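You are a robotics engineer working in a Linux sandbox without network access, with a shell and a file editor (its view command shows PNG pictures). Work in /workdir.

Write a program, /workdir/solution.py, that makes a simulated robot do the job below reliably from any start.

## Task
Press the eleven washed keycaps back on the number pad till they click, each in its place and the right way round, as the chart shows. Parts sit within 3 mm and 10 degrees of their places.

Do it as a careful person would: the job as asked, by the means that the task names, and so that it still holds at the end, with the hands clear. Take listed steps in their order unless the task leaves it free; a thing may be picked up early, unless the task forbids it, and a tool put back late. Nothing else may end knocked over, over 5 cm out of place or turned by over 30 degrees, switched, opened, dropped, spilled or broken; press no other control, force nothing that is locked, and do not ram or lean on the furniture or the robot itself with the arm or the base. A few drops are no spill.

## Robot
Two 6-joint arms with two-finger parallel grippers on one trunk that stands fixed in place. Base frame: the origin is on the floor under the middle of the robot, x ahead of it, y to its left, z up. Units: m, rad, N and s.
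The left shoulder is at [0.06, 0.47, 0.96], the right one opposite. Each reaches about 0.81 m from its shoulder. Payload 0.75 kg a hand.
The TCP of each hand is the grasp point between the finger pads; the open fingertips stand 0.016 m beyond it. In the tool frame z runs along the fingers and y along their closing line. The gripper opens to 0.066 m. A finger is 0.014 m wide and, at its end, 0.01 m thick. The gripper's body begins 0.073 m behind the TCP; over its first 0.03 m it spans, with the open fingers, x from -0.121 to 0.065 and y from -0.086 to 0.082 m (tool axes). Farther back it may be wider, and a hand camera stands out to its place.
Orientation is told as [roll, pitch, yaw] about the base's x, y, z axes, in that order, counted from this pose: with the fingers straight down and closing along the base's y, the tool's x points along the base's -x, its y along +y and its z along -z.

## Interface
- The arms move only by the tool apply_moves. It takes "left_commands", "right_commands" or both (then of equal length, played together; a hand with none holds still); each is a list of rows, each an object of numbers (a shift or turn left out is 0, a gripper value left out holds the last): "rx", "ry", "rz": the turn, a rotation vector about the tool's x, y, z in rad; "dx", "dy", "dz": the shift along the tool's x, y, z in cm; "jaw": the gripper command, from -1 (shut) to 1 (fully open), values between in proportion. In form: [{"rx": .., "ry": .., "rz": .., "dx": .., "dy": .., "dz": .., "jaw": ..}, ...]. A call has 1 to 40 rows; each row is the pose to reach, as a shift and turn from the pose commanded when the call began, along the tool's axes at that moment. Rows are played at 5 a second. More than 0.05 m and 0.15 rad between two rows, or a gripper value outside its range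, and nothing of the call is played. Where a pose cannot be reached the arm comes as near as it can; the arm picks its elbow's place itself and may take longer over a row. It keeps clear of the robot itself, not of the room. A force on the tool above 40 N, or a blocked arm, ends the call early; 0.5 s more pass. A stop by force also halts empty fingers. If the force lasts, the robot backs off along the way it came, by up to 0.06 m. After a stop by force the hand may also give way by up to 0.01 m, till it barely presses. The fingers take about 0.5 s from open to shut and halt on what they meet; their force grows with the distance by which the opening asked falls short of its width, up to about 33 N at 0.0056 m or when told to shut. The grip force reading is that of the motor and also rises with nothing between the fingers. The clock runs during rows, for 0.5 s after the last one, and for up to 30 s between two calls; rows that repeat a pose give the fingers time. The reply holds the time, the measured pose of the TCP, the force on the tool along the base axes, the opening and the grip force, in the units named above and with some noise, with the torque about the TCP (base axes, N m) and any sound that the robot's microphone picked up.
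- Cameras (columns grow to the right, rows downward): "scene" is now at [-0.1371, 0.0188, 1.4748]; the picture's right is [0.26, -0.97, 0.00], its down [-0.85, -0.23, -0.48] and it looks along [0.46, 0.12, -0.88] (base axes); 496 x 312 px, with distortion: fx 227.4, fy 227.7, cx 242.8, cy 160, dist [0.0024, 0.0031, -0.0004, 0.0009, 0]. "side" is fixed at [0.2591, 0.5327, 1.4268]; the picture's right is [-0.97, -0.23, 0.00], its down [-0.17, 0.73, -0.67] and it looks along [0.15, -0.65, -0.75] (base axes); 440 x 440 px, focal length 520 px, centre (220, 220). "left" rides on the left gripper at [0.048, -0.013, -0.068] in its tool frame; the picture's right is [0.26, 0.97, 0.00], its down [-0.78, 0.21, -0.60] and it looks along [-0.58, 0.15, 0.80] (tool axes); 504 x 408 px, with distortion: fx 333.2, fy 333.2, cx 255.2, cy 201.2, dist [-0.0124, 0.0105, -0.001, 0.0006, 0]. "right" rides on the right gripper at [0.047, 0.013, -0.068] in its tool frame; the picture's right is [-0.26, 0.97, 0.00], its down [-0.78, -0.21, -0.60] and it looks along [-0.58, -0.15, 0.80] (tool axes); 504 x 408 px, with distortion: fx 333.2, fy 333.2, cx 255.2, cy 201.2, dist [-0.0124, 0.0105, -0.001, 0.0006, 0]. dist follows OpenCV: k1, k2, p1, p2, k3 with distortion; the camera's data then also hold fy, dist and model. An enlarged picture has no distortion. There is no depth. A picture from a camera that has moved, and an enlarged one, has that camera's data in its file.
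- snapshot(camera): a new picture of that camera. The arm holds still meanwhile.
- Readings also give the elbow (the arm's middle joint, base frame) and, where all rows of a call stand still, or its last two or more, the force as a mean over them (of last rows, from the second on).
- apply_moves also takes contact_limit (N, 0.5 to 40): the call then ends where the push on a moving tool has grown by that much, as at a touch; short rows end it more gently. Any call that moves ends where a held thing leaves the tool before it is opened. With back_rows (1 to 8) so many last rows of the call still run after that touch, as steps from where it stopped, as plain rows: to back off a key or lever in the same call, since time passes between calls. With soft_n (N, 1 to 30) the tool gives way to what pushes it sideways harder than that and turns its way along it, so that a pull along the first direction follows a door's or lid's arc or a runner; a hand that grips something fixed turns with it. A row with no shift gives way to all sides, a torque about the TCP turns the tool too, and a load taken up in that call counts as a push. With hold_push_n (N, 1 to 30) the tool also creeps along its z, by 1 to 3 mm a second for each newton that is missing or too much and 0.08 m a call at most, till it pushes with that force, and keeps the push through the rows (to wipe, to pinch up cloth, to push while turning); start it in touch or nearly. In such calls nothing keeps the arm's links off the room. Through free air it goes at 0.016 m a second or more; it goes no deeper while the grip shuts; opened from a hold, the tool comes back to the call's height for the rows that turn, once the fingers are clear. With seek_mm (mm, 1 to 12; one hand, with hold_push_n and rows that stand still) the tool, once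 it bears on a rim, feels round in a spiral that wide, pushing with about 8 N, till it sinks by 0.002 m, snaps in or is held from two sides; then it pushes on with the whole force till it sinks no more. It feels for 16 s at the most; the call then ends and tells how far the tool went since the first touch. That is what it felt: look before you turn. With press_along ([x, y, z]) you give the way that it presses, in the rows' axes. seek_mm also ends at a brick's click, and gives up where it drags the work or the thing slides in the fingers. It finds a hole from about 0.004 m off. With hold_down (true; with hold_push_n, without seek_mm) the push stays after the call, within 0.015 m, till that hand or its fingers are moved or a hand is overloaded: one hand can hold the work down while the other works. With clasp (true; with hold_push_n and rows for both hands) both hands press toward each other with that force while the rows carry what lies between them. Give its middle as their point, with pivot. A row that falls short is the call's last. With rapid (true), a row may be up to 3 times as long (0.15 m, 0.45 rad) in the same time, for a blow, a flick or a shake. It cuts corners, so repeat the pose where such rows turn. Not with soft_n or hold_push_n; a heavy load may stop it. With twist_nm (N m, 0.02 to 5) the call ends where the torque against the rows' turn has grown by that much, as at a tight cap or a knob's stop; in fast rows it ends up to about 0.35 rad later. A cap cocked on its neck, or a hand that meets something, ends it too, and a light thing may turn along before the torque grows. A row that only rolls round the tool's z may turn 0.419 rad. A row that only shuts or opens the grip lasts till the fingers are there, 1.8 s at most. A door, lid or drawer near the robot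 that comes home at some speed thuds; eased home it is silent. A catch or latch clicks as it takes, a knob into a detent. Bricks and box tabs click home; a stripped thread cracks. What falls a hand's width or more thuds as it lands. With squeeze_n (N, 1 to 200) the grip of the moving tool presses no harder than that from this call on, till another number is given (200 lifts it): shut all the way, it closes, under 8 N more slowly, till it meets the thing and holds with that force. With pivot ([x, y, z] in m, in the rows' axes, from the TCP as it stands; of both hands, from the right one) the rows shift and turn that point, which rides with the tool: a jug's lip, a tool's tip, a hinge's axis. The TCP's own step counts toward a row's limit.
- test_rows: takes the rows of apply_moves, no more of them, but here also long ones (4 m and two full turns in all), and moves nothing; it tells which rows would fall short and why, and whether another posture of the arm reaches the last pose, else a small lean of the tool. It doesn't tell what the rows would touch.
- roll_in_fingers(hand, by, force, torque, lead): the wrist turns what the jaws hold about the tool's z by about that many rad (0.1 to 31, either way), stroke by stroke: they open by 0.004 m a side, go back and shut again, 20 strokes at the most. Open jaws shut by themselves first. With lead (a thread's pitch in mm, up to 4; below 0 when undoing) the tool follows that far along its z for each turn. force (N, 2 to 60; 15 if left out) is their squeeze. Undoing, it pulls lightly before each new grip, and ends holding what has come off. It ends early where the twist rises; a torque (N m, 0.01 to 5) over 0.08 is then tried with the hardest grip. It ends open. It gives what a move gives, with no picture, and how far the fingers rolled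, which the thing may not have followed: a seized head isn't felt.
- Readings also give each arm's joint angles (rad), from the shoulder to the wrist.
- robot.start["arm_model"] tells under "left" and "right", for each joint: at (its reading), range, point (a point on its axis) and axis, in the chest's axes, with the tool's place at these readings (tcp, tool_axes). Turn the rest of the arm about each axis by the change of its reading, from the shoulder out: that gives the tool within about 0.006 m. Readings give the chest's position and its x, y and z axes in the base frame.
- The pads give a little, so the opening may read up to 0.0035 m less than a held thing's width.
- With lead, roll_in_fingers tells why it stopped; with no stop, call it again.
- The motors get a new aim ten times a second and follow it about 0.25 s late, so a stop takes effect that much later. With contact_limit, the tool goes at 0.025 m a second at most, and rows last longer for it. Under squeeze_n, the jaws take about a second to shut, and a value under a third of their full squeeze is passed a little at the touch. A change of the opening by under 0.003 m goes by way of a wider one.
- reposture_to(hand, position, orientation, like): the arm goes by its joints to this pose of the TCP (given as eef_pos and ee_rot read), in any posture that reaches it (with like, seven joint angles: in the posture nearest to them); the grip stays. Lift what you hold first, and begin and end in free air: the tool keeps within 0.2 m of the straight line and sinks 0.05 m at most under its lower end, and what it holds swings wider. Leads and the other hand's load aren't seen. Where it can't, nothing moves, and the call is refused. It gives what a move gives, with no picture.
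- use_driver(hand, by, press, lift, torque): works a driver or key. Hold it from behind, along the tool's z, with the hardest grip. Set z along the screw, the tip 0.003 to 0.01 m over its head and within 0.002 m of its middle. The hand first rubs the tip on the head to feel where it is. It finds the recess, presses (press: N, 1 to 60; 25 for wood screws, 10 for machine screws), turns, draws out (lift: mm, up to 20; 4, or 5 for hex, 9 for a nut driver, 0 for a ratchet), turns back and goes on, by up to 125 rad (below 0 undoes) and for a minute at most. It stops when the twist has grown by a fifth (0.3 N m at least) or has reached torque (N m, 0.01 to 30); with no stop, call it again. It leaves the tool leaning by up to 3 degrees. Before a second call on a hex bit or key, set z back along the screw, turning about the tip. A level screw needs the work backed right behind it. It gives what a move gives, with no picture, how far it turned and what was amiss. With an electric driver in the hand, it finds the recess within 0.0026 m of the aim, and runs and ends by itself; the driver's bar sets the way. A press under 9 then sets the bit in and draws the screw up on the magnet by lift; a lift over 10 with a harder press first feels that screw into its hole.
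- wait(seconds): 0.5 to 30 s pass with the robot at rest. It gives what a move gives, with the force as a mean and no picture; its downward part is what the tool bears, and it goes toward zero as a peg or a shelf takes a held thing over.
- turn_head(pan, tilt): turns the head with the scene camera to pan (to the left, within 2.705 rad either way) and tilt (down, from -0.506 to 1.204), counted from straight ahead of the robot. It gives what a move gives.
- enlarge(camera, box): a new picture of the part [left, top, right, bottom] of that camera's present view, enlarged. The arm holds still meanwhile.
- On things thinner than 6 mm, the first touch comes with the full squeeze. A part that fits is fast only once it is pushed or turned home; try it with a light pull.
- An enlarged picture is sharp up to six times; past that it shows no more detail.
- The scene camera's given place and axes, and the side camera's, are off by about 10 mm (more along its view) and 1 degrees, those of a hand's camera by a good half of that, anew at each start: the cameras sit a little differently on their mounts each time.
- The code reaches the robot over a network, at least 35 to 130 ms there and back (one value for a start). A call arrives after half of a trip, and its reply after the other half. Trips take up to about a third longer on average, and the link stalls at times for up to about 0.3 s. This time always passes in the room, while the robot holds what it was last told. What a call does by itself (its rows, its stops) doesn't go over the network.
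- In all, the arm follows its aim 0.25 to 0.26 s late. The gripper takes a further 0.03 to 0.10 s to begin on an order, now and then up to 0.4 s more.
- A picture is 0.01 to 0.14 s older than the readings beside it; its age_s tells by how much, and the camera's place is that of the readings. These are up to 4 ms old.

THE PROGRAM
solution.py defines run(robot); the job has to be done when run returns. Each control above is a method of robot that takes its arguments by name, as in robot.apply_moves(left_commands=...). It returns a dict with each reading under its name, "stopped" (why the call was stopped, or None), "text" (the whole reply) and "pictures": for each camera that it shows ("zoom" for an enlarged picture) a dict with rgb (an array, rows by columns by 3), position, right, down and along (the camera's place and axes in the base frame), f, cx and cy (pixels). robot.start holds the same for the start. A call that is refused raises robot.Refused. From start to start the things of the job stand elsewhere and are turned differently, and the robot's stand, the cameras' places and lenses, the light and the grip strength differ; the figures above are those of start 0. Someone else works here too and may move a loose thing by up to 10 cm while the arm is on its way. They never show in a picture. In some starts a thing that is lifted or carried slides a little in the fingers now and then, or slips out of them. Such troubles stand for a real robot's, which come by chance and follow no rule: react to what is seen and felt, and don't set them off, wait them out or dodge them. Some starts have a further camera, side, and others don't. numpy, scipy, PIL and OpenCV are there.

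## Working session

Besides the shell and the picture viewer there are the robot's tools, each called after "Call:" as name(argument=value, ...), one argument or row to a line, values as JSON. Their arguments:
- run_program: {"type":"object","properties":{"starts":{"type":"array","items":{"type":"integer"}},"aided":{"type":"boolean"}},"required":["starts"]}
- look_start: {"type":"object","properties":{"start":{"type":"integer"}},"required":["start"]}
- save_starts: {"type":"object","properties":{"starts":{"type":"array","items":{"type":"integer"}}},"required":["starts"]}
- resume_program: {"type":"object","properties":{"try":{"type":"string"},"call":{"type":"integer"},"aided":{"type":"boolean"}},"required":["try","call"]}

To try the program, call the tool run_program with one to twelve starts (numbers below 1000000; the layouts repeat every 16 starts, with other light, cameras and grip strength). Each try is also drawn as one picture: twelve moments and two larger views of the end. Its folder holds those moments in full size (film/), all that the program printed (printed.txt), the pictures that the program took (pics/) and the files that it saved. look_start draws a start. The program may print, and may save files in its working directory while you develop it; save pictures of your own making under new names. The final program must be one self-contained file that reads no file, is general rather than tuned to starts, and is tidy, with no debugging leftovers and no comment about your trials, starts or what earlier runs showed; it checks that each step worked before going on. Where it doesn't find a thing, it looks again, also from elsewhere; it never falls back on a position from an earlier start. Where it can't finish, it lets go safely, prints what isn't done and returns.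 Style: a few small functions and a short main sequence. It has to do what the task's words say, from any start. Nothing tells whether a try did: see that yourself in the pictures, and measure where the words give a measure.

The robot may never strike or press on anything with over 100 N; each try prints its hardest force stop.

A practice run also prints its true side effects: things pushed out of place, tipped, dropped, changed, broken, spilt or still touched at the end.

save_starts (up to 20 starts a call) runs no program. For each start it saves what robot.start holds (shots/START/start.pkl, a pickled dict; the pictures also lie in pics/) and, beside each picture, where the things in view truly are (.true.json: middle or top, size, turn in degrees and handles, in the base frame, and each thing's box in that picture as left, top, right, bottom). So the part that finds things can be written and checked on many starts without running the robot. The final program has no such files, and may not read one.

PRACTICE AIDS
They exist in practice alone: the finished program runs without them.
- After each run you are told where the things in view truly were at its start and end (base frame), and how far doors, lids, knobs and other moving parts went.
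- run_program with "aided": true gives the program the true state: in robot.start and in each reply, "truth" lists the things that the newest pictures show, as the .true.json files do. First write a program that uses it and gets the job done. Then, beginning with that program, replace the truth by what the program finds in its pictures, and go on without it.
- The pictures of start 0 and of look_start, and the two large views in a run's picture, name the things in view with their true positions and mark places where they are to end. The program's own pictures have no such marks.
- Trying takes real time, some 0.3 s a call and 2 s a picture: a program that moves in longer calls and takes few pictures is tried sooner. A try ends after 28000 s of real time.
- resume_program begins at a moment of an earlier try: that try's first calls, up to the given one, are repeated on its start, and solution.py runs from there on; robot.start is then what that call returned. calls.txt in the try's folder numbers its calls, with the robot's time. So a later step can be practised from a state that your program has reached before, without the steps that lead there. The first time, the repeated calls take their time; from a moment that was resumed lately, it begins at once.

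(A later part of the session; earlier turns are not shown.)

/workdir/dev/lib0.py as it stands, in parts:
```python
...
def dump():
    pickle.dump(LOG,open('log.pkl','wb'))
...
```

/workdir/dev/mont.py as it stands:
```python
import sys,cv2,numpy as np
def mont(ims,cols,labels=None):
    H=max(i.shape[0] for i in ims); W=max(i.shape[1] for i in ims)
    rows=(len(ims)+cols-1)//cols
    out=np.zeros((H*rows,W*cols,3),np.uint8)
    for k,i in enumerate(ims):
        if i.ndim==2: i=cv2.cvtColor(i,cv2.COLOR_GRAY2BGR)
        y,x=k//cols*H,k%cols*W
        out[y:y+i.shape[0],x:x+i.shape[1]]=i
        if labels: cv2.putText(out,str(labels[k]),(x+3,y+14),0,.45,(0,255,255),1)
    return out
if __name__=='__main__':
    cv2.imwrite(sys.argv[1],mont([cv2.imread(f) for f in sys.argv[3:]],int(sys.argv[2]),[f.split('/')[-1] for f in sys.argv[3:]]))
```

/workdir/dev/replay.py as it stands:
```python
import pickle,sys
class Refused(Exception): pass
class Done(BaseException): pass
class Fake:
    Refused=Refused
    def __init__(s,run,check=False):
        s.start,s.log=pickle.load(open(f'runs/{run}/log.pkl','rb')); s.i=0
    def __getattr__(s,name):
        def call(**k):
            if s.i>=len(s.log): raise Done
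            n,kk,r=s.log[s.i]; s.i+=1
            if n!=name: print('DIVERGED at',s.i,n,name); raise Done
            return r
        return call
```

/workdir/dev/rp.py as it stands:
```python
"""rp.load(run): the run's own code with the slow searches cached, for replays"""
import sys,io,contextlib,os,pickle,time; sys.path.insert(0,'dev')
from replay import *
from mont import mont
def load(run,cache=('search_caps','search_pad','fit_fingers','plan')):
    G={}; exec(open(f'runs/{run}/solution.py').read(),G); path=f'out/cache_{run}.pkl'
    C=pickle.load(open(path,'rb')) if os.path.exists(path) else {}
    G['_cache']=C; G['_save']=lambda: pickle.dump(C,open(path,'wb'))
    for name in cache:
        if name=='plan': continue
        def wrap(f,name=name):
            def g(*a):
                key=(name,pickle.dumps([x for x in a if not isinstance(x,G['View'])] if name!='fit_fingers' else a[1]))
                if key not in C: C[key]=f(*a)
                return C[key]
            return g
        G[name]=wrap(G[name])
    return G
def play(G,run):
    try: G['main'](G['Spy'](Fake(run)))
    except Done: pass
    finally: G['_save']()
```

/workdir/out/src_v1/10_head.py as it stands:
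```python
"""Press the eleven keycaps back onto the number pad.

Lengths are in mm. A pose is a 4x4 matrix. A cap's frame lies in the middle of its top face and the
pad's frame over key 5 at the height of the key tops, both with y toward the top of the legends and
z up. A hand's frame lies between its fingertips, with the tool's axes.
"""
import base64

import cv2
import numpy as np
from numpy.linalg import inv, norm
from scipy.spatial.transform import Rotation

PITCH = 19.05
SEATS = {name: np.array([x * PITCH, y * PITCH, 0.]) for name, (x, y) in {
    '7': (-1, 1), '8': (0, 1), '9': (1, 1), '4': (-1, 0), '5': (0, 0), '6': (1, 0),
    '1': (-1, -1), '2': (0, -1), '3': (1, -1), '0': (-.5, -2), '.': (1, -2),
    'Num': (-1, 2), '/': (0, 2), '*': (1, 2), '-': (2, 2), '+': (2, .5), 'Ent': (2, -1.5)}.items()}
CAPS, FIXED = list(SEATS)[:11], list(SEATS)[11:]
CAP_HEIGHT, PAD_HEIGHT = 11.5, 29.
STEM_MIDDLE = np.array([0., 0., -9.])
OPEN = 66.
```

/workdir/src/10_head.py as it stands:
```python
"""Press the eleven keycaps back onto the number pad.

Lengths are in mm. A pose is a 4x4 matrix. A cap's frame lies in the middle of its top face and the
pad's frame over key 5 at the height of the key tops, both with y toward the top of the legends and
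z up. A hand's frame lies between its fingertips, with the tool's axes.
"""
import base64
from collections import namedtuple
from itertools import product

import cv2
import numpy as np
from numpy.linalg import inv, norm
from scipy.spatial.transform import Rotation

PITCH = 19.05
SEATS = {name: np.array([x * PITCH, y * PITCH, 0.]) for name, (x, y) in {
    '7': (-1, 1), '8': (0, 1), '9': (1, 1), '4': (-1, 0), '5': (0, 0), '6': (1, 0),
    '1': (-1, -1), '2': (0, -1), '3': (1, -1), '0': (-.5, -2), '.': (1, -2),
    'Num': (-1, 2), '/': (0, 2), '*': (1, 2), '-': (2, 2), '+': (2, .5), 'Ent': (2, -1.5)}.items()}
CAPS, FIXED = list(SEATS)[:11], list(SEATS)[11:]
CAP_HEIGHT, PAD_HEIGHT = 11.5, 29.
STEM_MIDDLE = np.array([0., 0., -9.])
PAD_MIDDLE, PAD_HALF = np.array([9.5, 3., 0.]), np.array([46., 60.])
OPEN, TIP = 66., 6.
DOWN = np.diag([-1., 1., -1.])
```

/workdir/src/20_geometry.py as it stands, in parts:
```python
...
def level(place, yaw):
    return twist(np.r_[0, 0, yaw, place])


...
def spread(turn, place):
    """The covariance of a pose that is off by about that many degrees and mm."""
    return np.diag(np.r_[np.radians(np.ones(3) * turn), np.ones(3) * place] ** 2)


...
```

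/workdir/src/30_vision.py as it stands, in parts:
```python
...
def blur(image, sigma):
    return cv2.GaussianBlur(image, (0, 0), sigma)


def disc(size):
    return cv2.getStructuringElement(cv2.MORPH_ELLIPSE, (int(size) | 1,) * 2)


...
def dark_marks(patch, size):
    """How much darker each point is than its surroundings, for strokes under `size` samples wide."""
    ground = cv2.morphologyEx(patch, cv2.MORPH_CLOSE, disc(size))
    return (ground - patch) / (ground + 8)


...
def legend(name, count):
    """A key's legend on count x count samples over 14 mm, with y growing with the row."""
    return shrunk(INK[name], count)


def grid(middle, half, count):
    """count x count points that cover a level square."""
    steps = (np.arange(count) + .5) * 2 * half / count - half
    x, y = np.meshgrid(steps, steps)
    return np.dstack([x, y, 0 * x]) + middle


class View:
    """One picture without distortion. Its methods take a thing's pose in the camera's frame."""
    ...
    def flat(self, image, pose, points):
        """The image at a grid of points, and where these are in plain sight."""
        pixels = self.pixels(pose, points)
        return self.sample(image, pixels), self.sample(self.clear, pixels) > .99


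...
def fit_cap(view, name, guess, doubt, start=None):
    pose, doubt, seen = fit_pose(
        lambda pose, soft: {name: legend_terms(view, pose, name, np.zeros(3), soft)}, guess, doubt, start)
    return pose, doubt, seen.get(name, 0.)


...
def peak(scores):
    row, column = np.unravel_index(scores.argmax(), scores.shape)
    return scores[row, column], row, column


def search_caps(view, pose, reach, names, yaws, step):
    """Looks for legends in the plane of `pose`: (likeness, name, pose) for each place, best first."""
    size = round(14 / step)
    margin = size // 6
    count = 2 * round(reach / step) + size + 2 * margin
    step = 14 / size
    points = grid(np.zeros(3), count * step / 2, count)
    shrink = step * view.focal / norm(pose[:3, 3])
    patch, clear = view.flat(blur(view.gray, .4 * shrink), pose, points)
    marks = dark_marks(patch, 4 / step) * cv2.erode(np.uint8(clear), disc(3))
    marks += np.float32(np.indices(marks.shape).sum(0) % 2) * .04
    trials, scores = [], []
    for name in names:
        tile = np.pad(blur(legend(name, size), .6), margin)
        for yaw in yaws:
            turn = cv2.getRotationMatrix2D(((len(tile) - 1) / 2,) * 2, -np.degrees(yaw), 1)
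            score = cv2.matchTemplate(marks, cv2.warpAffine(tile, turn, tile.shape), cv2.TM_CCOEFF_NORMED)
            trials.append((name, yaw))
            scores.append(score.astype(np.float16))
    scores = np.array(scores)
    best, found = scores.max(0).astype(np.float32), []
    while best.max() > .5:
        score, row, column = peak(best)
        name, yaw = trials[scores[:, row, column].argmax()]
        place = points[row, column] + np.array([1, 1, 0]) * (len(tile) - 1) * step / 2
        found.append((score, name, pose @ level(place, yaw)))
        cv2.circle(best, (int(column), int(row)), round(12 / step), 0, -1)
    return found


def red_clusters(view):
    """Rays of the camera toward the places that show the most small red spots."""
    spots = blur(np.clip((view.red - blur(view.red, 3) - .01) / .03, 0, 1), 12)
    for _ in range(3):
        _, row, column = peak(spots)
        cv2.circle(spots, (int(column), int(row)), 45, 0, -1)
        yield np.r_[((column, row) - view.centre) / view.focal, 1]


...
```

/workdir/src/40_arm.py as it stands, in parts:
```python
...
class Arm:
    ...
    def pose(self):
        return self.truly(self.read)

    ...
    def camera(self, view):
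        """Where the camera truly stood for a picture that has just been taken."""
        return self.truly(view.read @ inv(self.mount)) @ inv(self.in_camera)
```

View /workdir/out/a1.png

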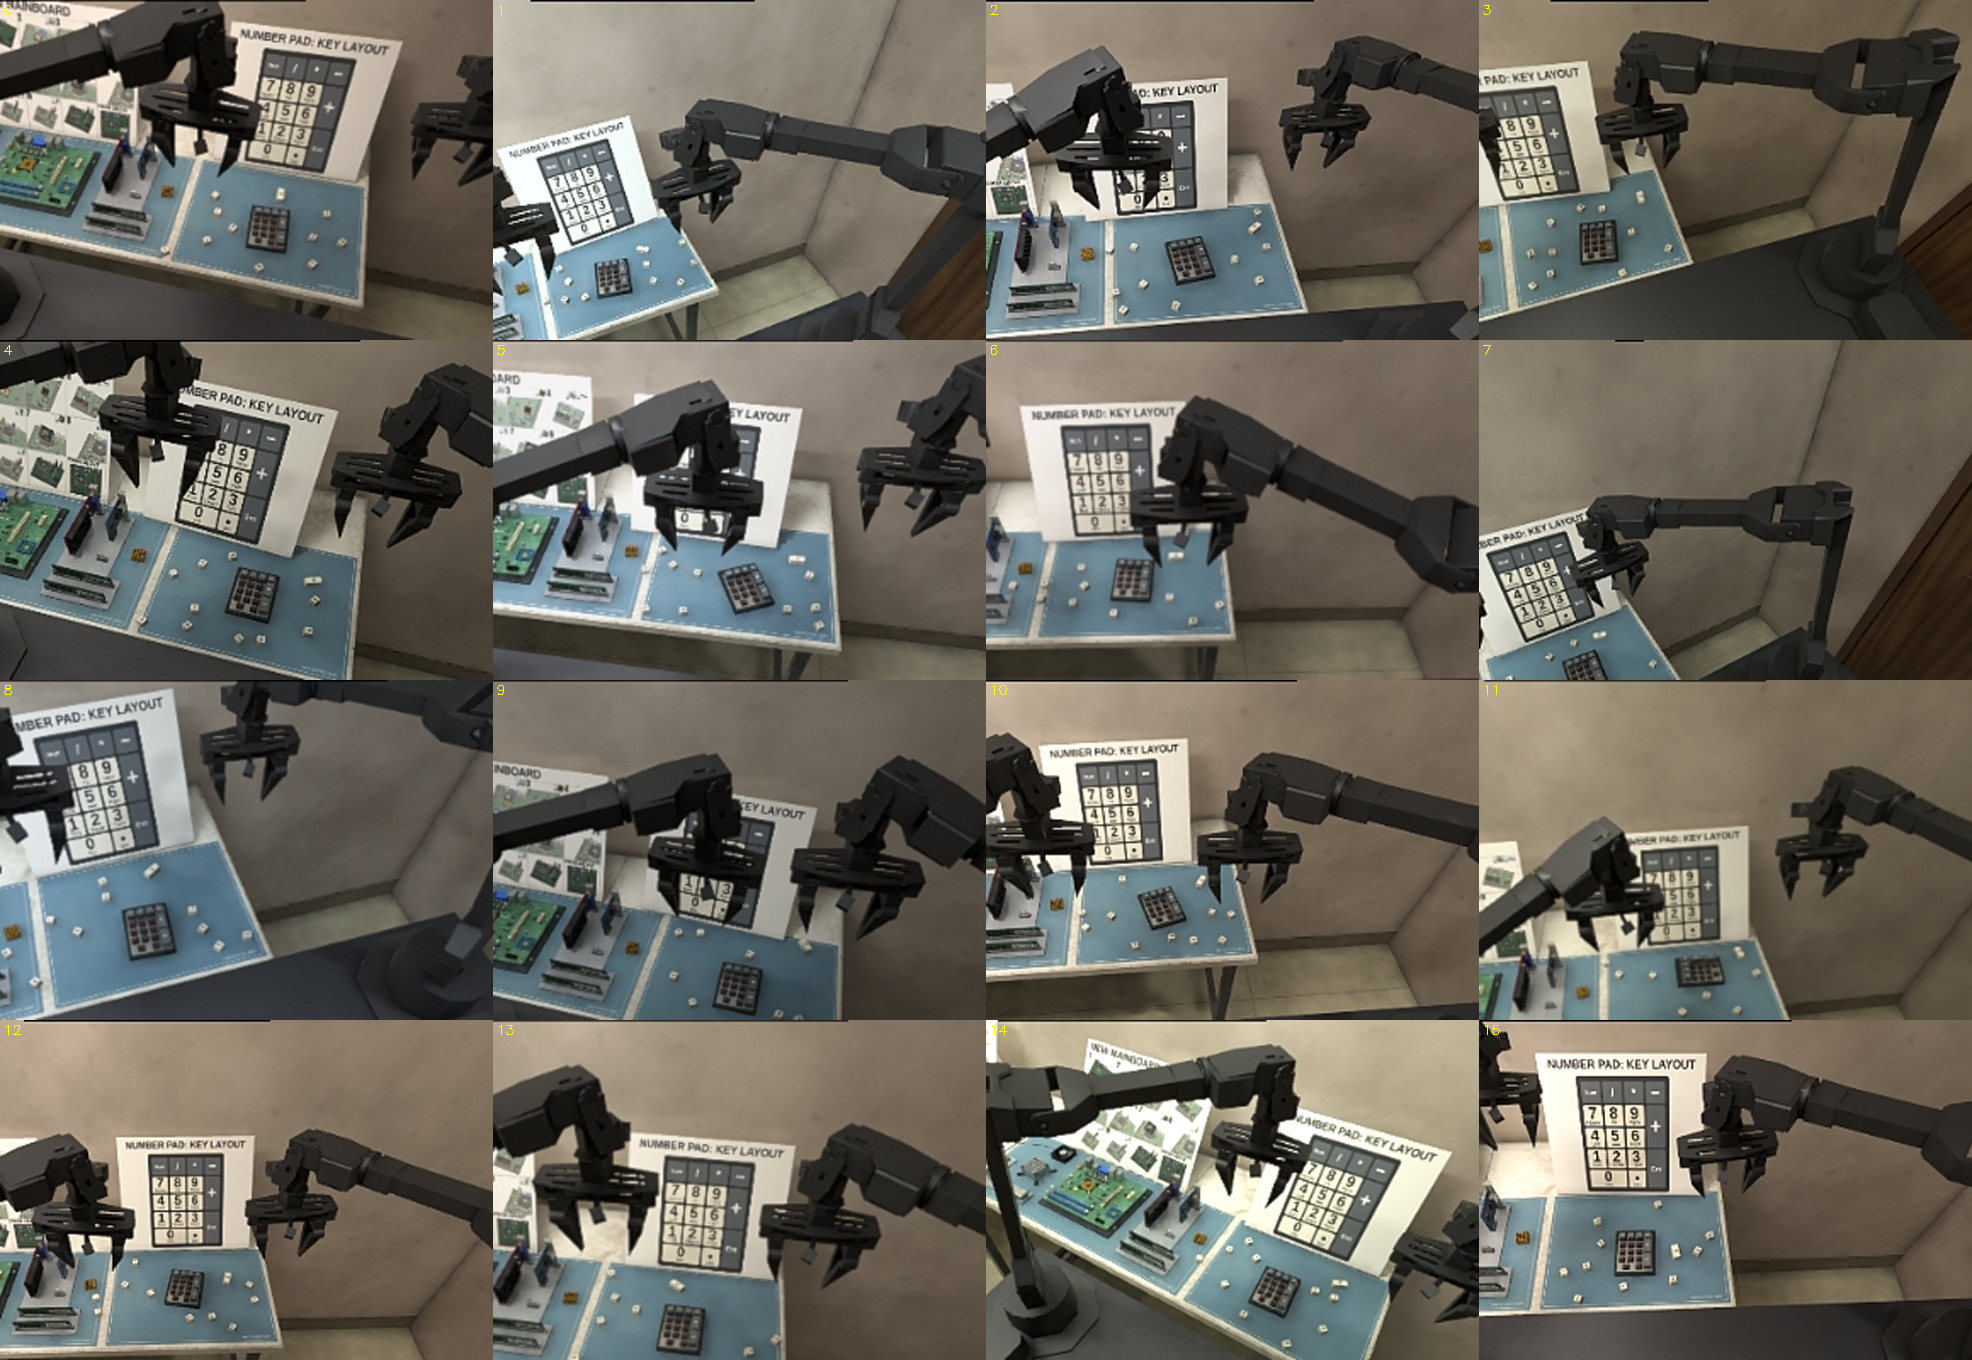

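```bash
cd /workdir; cp -r src out/src_v2; python3 - <<'E'
import pickle,glob,collections
c=collections.Counter()
for f in glob.glob('runs/01[5-9]*/log.pkl'):
    st,log=pickle.load(open(f,'rb'))
    for n,k,r in log:
        for l in r.get('text','').split('\n'):
            if l.startswith('heard'): c[l]+=1
        if r.get('stopped'): c[r['stopped'][:200]]+=1
print(c)
import numpy as np,time
a=np.random.rand(20000,676).astype('f4'); b=np.random.rand(676,330).astype('f4'); t=time.process_time(); t0=time.time(); a@b; print(time.process_time()-t,time.time()-t0)
E
python3 - <<'E'
import re
s=open('/workdir/src/30_vision.py').read()
a=s.index('def search_caps'); b=s.index('def red_clusters')
s=s[:a]+'''def normalised(rows):
    rows = rows - rows.mean(-1, keepdims=True)
    return rows / (norm(rows, axis=-1, keepdims=True) + .02 * np.sqrt(rows.shape[-1], dtype=np.float32))


@cache
def template(name, yaw, size):
    """A legend turned by `yaw` degrees, with a blank margin, as a row."""
    tile = np.pad(blur(legend(name, size), .6), size // 6)
    turn = cv2.getRotationMatrix2D(((len(tile) - 1) / 2,) * 2, -yaw, 1)
    return normalised(cv2.warpAffine(tile, turn, tile.shape).ravel())


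def search_caps(view, pose, reach, names, yaws, size):
    """Looks in the plane of `pose` for legends of `size` samples: (likeness, name, pose) for each place, best first."""
    step, side = 14 / size, size + size // 6 * 2
    count = 2 * round(reach / step) + side
    points = grid(np.zeros(3), count * step / 2, count)
    patch, clear = view.flat(blur(view.gray, .4 * step * view.focal / norm(pose[:3, 3])), pose, points)
    marks = dark_marks(patch, 4 / step) * cv2.erode(np.uint8(clear), disc(3))
    trials = list(product(names, yaws))
    bank = np.array([template(name, yaw, size) for name, yaw in trials])
    scores = (normalised(row.reshape(len(row), -1)) @ bank.T for row in sliding_window_view(marks, (side, side)))
    best, choice = map(np.array, zip(*((row.max(1), row.argmax(1)) for row in scores)))
    found = []
    while best.max() > .5:
        score, row, column = peak(best)
        name, yaw = trials[choice[row, column]]
        place = points[row, column] + np.array([1, 1, 0]) * (side - 1) * step / 2
        found.append((score, name, pose @ level(place, np.radians(yaw))))
        cv2.circle(best, (int(column), int(row)), round(12 / step), 0, -1)
    return found


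'''+s[b:]
open('/workdir/src/30_vision.py','w').write(s)
s=open('/workdir/src/10_head.py').read()
s=s.replace('from itertools','from functools import cache\nfrom itertools').replace('from numpy.linalg','from numpy.lib.stride_tricks import sliding_window_view\nfrom numpy.linalg')
open('/workdir/src/10_head.py','w').write(s)
E
python3 --version; python3 dev/lg.py 019_start4 109 298 out/a1.png | grep pic
```

```text
Counter({'heard: snap': 9, 'stopped in row 9 (right hand): the held thing left the tool; the commanded pose is now the measured one': 2, 'stopped in row 4 (right hand): the force on the tool passed its limit at 40 N (the readings are from after the stop); the commanded pose is now the measured one': 2, 'stopped in row 3 (right hand): the held thing left the tool; the commanded pose is now the measured one': 2, 'heard: thud': 2, 'stopped in row 4 (right hand): the force on the tool passed its limit at 41 N (the readings are from after the stop); the commanded pose is now the measured one': 1, 'heard: thud, thud, thud, thud': 1, 'stopped in row 5 (right hand): the held thing left the tool; the commanded pose is now the measured one': 1, 'stopped in row 5 (right hand): the force on the tool passed its limit at 40 N (the readings are from after the stop); the commanded pose is now the measured one': 1, 'stopped in row 4 (right hand): the force on the tool passed its limit at 45 N (the readings are from after the stop); the commanded pose is now the measured one': 1, 'stopped in row 4 (right hand): the held thing left the tool; the commanded pose is now the measured one': 1, 'heard: thud, thud': 1, 'stopped in row 8 (right hand): the held thing left the tool; the commanded pose is now the measured one': 1, 'stopped in row 4 (left hand): the held thing left the tool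; the commanded pose is now the measured one': 1})
0.1552892520000002 0.08020973205566406
Python 3.13.15
50 pic left [74, 0, 382, 249]
52 pic left [75, 0, 373, 241]
54 pic left [87, 0, 389, 245]
58 pic right [115, 0, 424, 250]
62 pic left [75, 0, 375, 243]
64 pic left [72, 0, 359, 232]
66 pic left [82, 0, 385, 245]
69 pic right [106, 0, 416, 251]
71 pic right [130, 0, 427, 240]
73 pic right [129, 0, 421, 236]
76 pic left [84, 0, 355, 220]
```

```bash
cd /workdir; cat > dev/h4.py <<'E'
import sys; sys.path.insert(0,'dev')
from rp import *
run='019_start4'; G=load(run); np=G['np']; rec=[]
sc=G['spot_caps']; V=G['View']; last=[]
class V2(V):
    def __init__(s,p): V.__init__(s,p); last[:]=[p,s]
G['View']=V2
def spot(w,arm,p):
    sc(w,arm,p); view=last[1]; rec.append((last[0],view.clear,G['inv'](arm.camera(view))@G['shift'](*p),arm.camera(view),{n:G['R'].true(n) for n in G['CAPS'] if G['NAMES'][n] in G['R'].truth}))
    if len(rec)==11: pickle.dump(rec,open('out/survey.pkl','wb')); raise Done
G['spot_caps']=spot
play(G,run)
E
time python3 dev/h4.py
cat > dev/h5.py <<'E'
import glob,pickle,time
for f in sorted(glob.glob('src/[1-3]*.py')): exec(open(f).read())
np.set_printoptions(precision=2,suppress=True,linewidth=200)
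for pic,clear,plane,cam,true in pickle.load(open('out/survey.pkl','rb')):
    view=View(pic); view.clear=clear; t=time.process_time()
    found=search_caps(view,plane,85,CAPS,range(0,360,12),20); t1=time.process_time()-t
    out=[]
    for sc,n0,rough in found[:12]:
        trials=[search_caps(view,rough,1.5,[n],range(0,360,12),28) for n in CAPS]
        trials=sorted((x[0] for x in trials if x),key=lambda x:-x[0])[:3]
        fits=sorted([(n,*fit_cap(view,n,s,spread([1,1,8],[3,3,1.5]))) for _,n,s in trials],key=lambda f:-f[3])
        near=min(true,key=lambda n:norm((true[n]-cam@rough)[:3,3])); near=near if norm((true[near]-cam@rough)[:3,3])<12 else '-'
        out.append('%s:%s %.2f>%s'%(near,n0,sc,'/'.join('%s %.2f'%(f[0],f[3]) for f in fits[:2])))
    print('%.2f %.2f'%(t1,time.process_time()-t),len(found),' | '.join(out))
E
python3 dev/h5.py
```

```text
  27 pad [394.24  14.42 759.22] [380.17  34.55 769.  ]
  70 right fingers [ 0.06 -6.27 -0.93] errors [-1.73  0.18 -0.03  3.28 -0.38 -0.42  0.04  0.25 -0.01] [-0.18  0.03  0.01] bench 737.2
 109 left fingers [-6.15 -1.78  1.25] errors [-1.12  0.15  0.2   0.86  1.6  -1.57 -0.1   0.37  0.02] [0.43 0.44 0.01] bench 736.4
1.00 1.00 0 
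1.02 1.84 3 8:8 0.71>8 0.99/6 0.91 | 1:1 0.66>1 0.99/7 0.68 | .:. 0.58>. 0.99
0.95 1.91 5 4:4 0.65>4 0.99/6 0.72 | 7:7 0.64>7 0.99/2 0.73 | -:1 0.53>1 0.76 | -:1 0.51>1 0.82 | -:1 0.51>1 0.78
1.07 2.32 4 0:0 0.69>0 0.99/9 0.90 | 6:6 0.66>6 0.99/8 0.92 | 2:2 0.59>2 0.99/3 0.84 | -:1 0.50>1 0.77/4 0.74
1.08 1.82 3 9:9 0.68>9 0.99/0 0.89 | -:0 0.54>0 0.61/9 0.57 | -:1 0.50>
1.15 1.61 1 9:9 0.70>9 0.99/0 0.89
1.22 2.61 3 5:5 0.72>5 0.99/6 0.88 | 1:1 0.70>1 0.99/2 0.74 | 3:8 0.55>8 0.85/6 0.81
1.19 1.62 1 6:6 0.62>6 0.99/8 0.91
1.17 1.48 1 0:0 0.71>0 1.00/9 0.90
1.01 1.01 0 
1.04 1.32 1 -:1 0.53>2 0.71/1 0.67
real	1m33.568s
user	2m0.885s
sys	0m0.800s
```

```bash
cd /workdir; python3 - <<'E'
s=open('src/30_vision.py').read()
s=s.replace("return rows / (norm(rows, axis=-1, keepdims=True) + .02 * np.sqrt(rows.shape[-1], dtype=np.float32))","return rows / np.sqrt((rows ** 2).sum(-1, keepdims=True) + .0004 * rows.shape[-1])")
open('src/30_vision.py','w').write(s)
E
python3 dev/h5.py; python3 - <<'E'
import pickle,cv2,sys
sys.path.insert(0,'/workdir/dev')
from mont import mont
r=pickle.load(open('/workdir/out/survey.pkl','rb'))
cv2.imwrite('/workdir/out/a1.png',mont([x[0]['rgb'][...,::-1] for x in r[:8]],4))
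E
```

```text
0.93 3.48 28 -:0 0.64>9 0.67/0 0.67 | -:1 0.63>1 0.71/3 0.67 | -:1 0.63>4 0.67/1 0.64 | -:7 0.60> | -:4 0.60>7 0.61/1 0.57 | -:7 0.59>1 0.70 | -:1 0.59>1 0.74 | -:1 0.58>1 0.67/7 0.61 | -:1 0.58>1 0.67/7 0.62 | -:1 0.58>1 0.70/7 0.64 | -:7 0.57>7 0.67 | -:1 0.57>1 0.74/4 0.67
0.80 1.95 5 8:8 0.89>8 0.99/6 0.91 | 1:1 0.85>1 0.99/7 0.68 | .:. 0.81>. 0.99/2 0.52 | -:1 0.52>1 0.65/3 0.64 | -:1 0.51>
0.89 4.05 24 4:4 0.84>4 0.99/6 0.72 | 7:7 0.83>7 0.99/2 0.73 | -:1 0.72>1 0.82/. 0.74 | -:1 0.71>1 0.75/7 0.73 | -:1 0.70>1 0.78/4 0.70 | -:. 0.69>. 0.75/8 0.60 | -:1 0.67>1 0.75/7 0.61 | -:1 0.66>1 0.77/4 0.68 | -:1 0.64>4 0.67/1 0.67 | -:1 0.60>1 0.73/7 0.70 | -:1 0.60>1 0.63/4 0.60 | -:1 0.59>1 0.71/7 0.68
0.66 3.69 12 0:0 0.91>0 0.99/9 0.90 | 6:6 0.86>6 0.99/8 0.92 | 2:2 0.78>2 0.99/3 0.84 | -:1 0.68>1 0.77/4 0.74 | -:1 0.63>1 0.72/3 0.67 | -:1 0.59>1 0.74/. 0.64 | -:1 0.58>1 0.71/4 0.68 | -:7 0.56>1 0.79/7 0.74 | -:1 0.55>1 0.67/4 0.63 | -:1 0.53>1 0.70/4 0.64 | -:7 0.51>7 0.74 | -:1 0.50>1 0.69/4 0.64
0.80 3.47 19 9:9 0.84>9 0.99/0 0.89 | -:0 0.70>0 0.61/9 0.57 | -:1 0.65> | -:1 0.61>7 0.72/1 0.72 | -:1 0.58>1 0.75/4 0.69 | -:7 0.58> | -:1 0.58>4 0.73/1 0.72 | -:1 0.57>1 0.68/4 0.62 | -:1 0.57>1 0.71/4 0.64 | -:1 0.57>1 0.69/4 0.65 | -:1 0.57>1 0.72/4 0.66 | -:1 0.56>1 0.69/4 0.65
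0.67 4.04 21 9:9 0.87>9 0.99/0 0.89 | -:1 0.61>1 0.71/7 0.66 | -:1 0.61>4 0.67/1 0.66 | -:6 0.61>4 0.74/3 0.71 | -:1 0.61>1 0.73/4 0.66 | -:1 0.59>1 0.71/4 0.67 | -:1 0.59>1 0.71/7 0.66 | -:1 0.59>4 0.65/1 0.60 | -:1 0.59>4 0.65/1 0.60 | -:1 0.58>1 0.71/4 0.66 | 8:5 0.58>9 0.60/8 0.57 | -:1 0.57>4 0.65/1 0.62
0.95 4.84 16 1:1 0.91>1 0.99/2 0.74 | 5:5 0.90>5 0.99/6 0.88 | 3:8 0.70>8 0.85/6 0.81 | -:1 0.68>4 0.79/1 0.76 | -:1 0.60>1 0.70/4 0.66 | -:5 0.59>8 0.60/5 0.59 | -:1 0.57>7 0.69/4 0.62 | -:. 0.56>. 0.82 | -:1 0.54>1 0.75/4 0.59 | -:1 0.54>1 0.73/7 0.70 | -:0 0.54> | -:1 0.53>1 0.69/7 0.58
1.20 4.58 14 6:6 0.83>6 0.99/8 0.91 | -:. 0.71>. 0.79/1 0.56 | -:. 0.61>6 0.63/4 0.61 | -:. 0.61>3 0.76/. 0.76 | -:1 0.61>1 0.73/4 0.68 | -:1 0.60>5 0.71/6 0.66 | -:5 0.58>5 0.77/1 0.69 | -:1 0.58>1 0.74/7 0.64 | -:. 0.57>. 0.76/1 0.66 | -:1 0.56>1 0.70 | -:1 0.55>1 0.72/7 0.66 | -:4 0.54>. 0.70/4 0.65
0.80 3.63 11 0:0 0.92>0 1.00/9 0.90 | -:1 0.65>1 0.76/4 0.70 | -:1 0.61>1 0.76/7 0.71 | -:. 0.61>. 0.81 | -:1 0.60>1 0.75/4 0.72 | -:1 0.58>1 0.74/4 0.69 | -:1 0.57>1 0.71/4 0.69 | -:1 0.55>1 0.72/4 0.66 | -:4 0.54> | -:1 0.53>1 0.70/4 0.66 | -:7 0.53>1 0.76/7 0.68
0.82 4.04 19 -:. 0.61>. 0.75/1 0.72 | -:1 0.60>1 0.70/7 0.64 | -:1 0.58>1 0.71/4 0.64 | -:1 0.58>1 0.73/7 0.65 | -:7 0.57>1 0.69/7 0.66 | -:1 0.57>1 0.70/4 0.64 | -:1 0.56>1 0.72/4 0.66 | -:1 0.55>1 0.67/7 0.60 | -:1 0.55>1 0.70 | -:1 0.55>1 0.69/4 0.61 | -:1 0.54>1 0.78/. 0.71 | -:1 0.54>1 0.69/4 0.65
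0.79 5.10 19 -:1 0.70>2 0.71/1 0.67 | -:. 0.67>. 0.82/1 0.59 | -:1 0.63>1 0.74/4 0.69 | .:1 0.62>1 0.66/4 0.59 | -:1 0.62>1 0.73/4 0.67 | -:7 0.62>7 0.72/1 0.68 | -:1 0.62>1 0.72/4 0.68 | -:1 0.61>1 0.71/4 0.67 | -:1 0.61>1 0.73/4 0.68 | -:1 0.59>1 0.67/7 0.65 | -:0 0.59>0 0.67/8 0.65 | -:1 0.58>1 0.71/7 0.66
```

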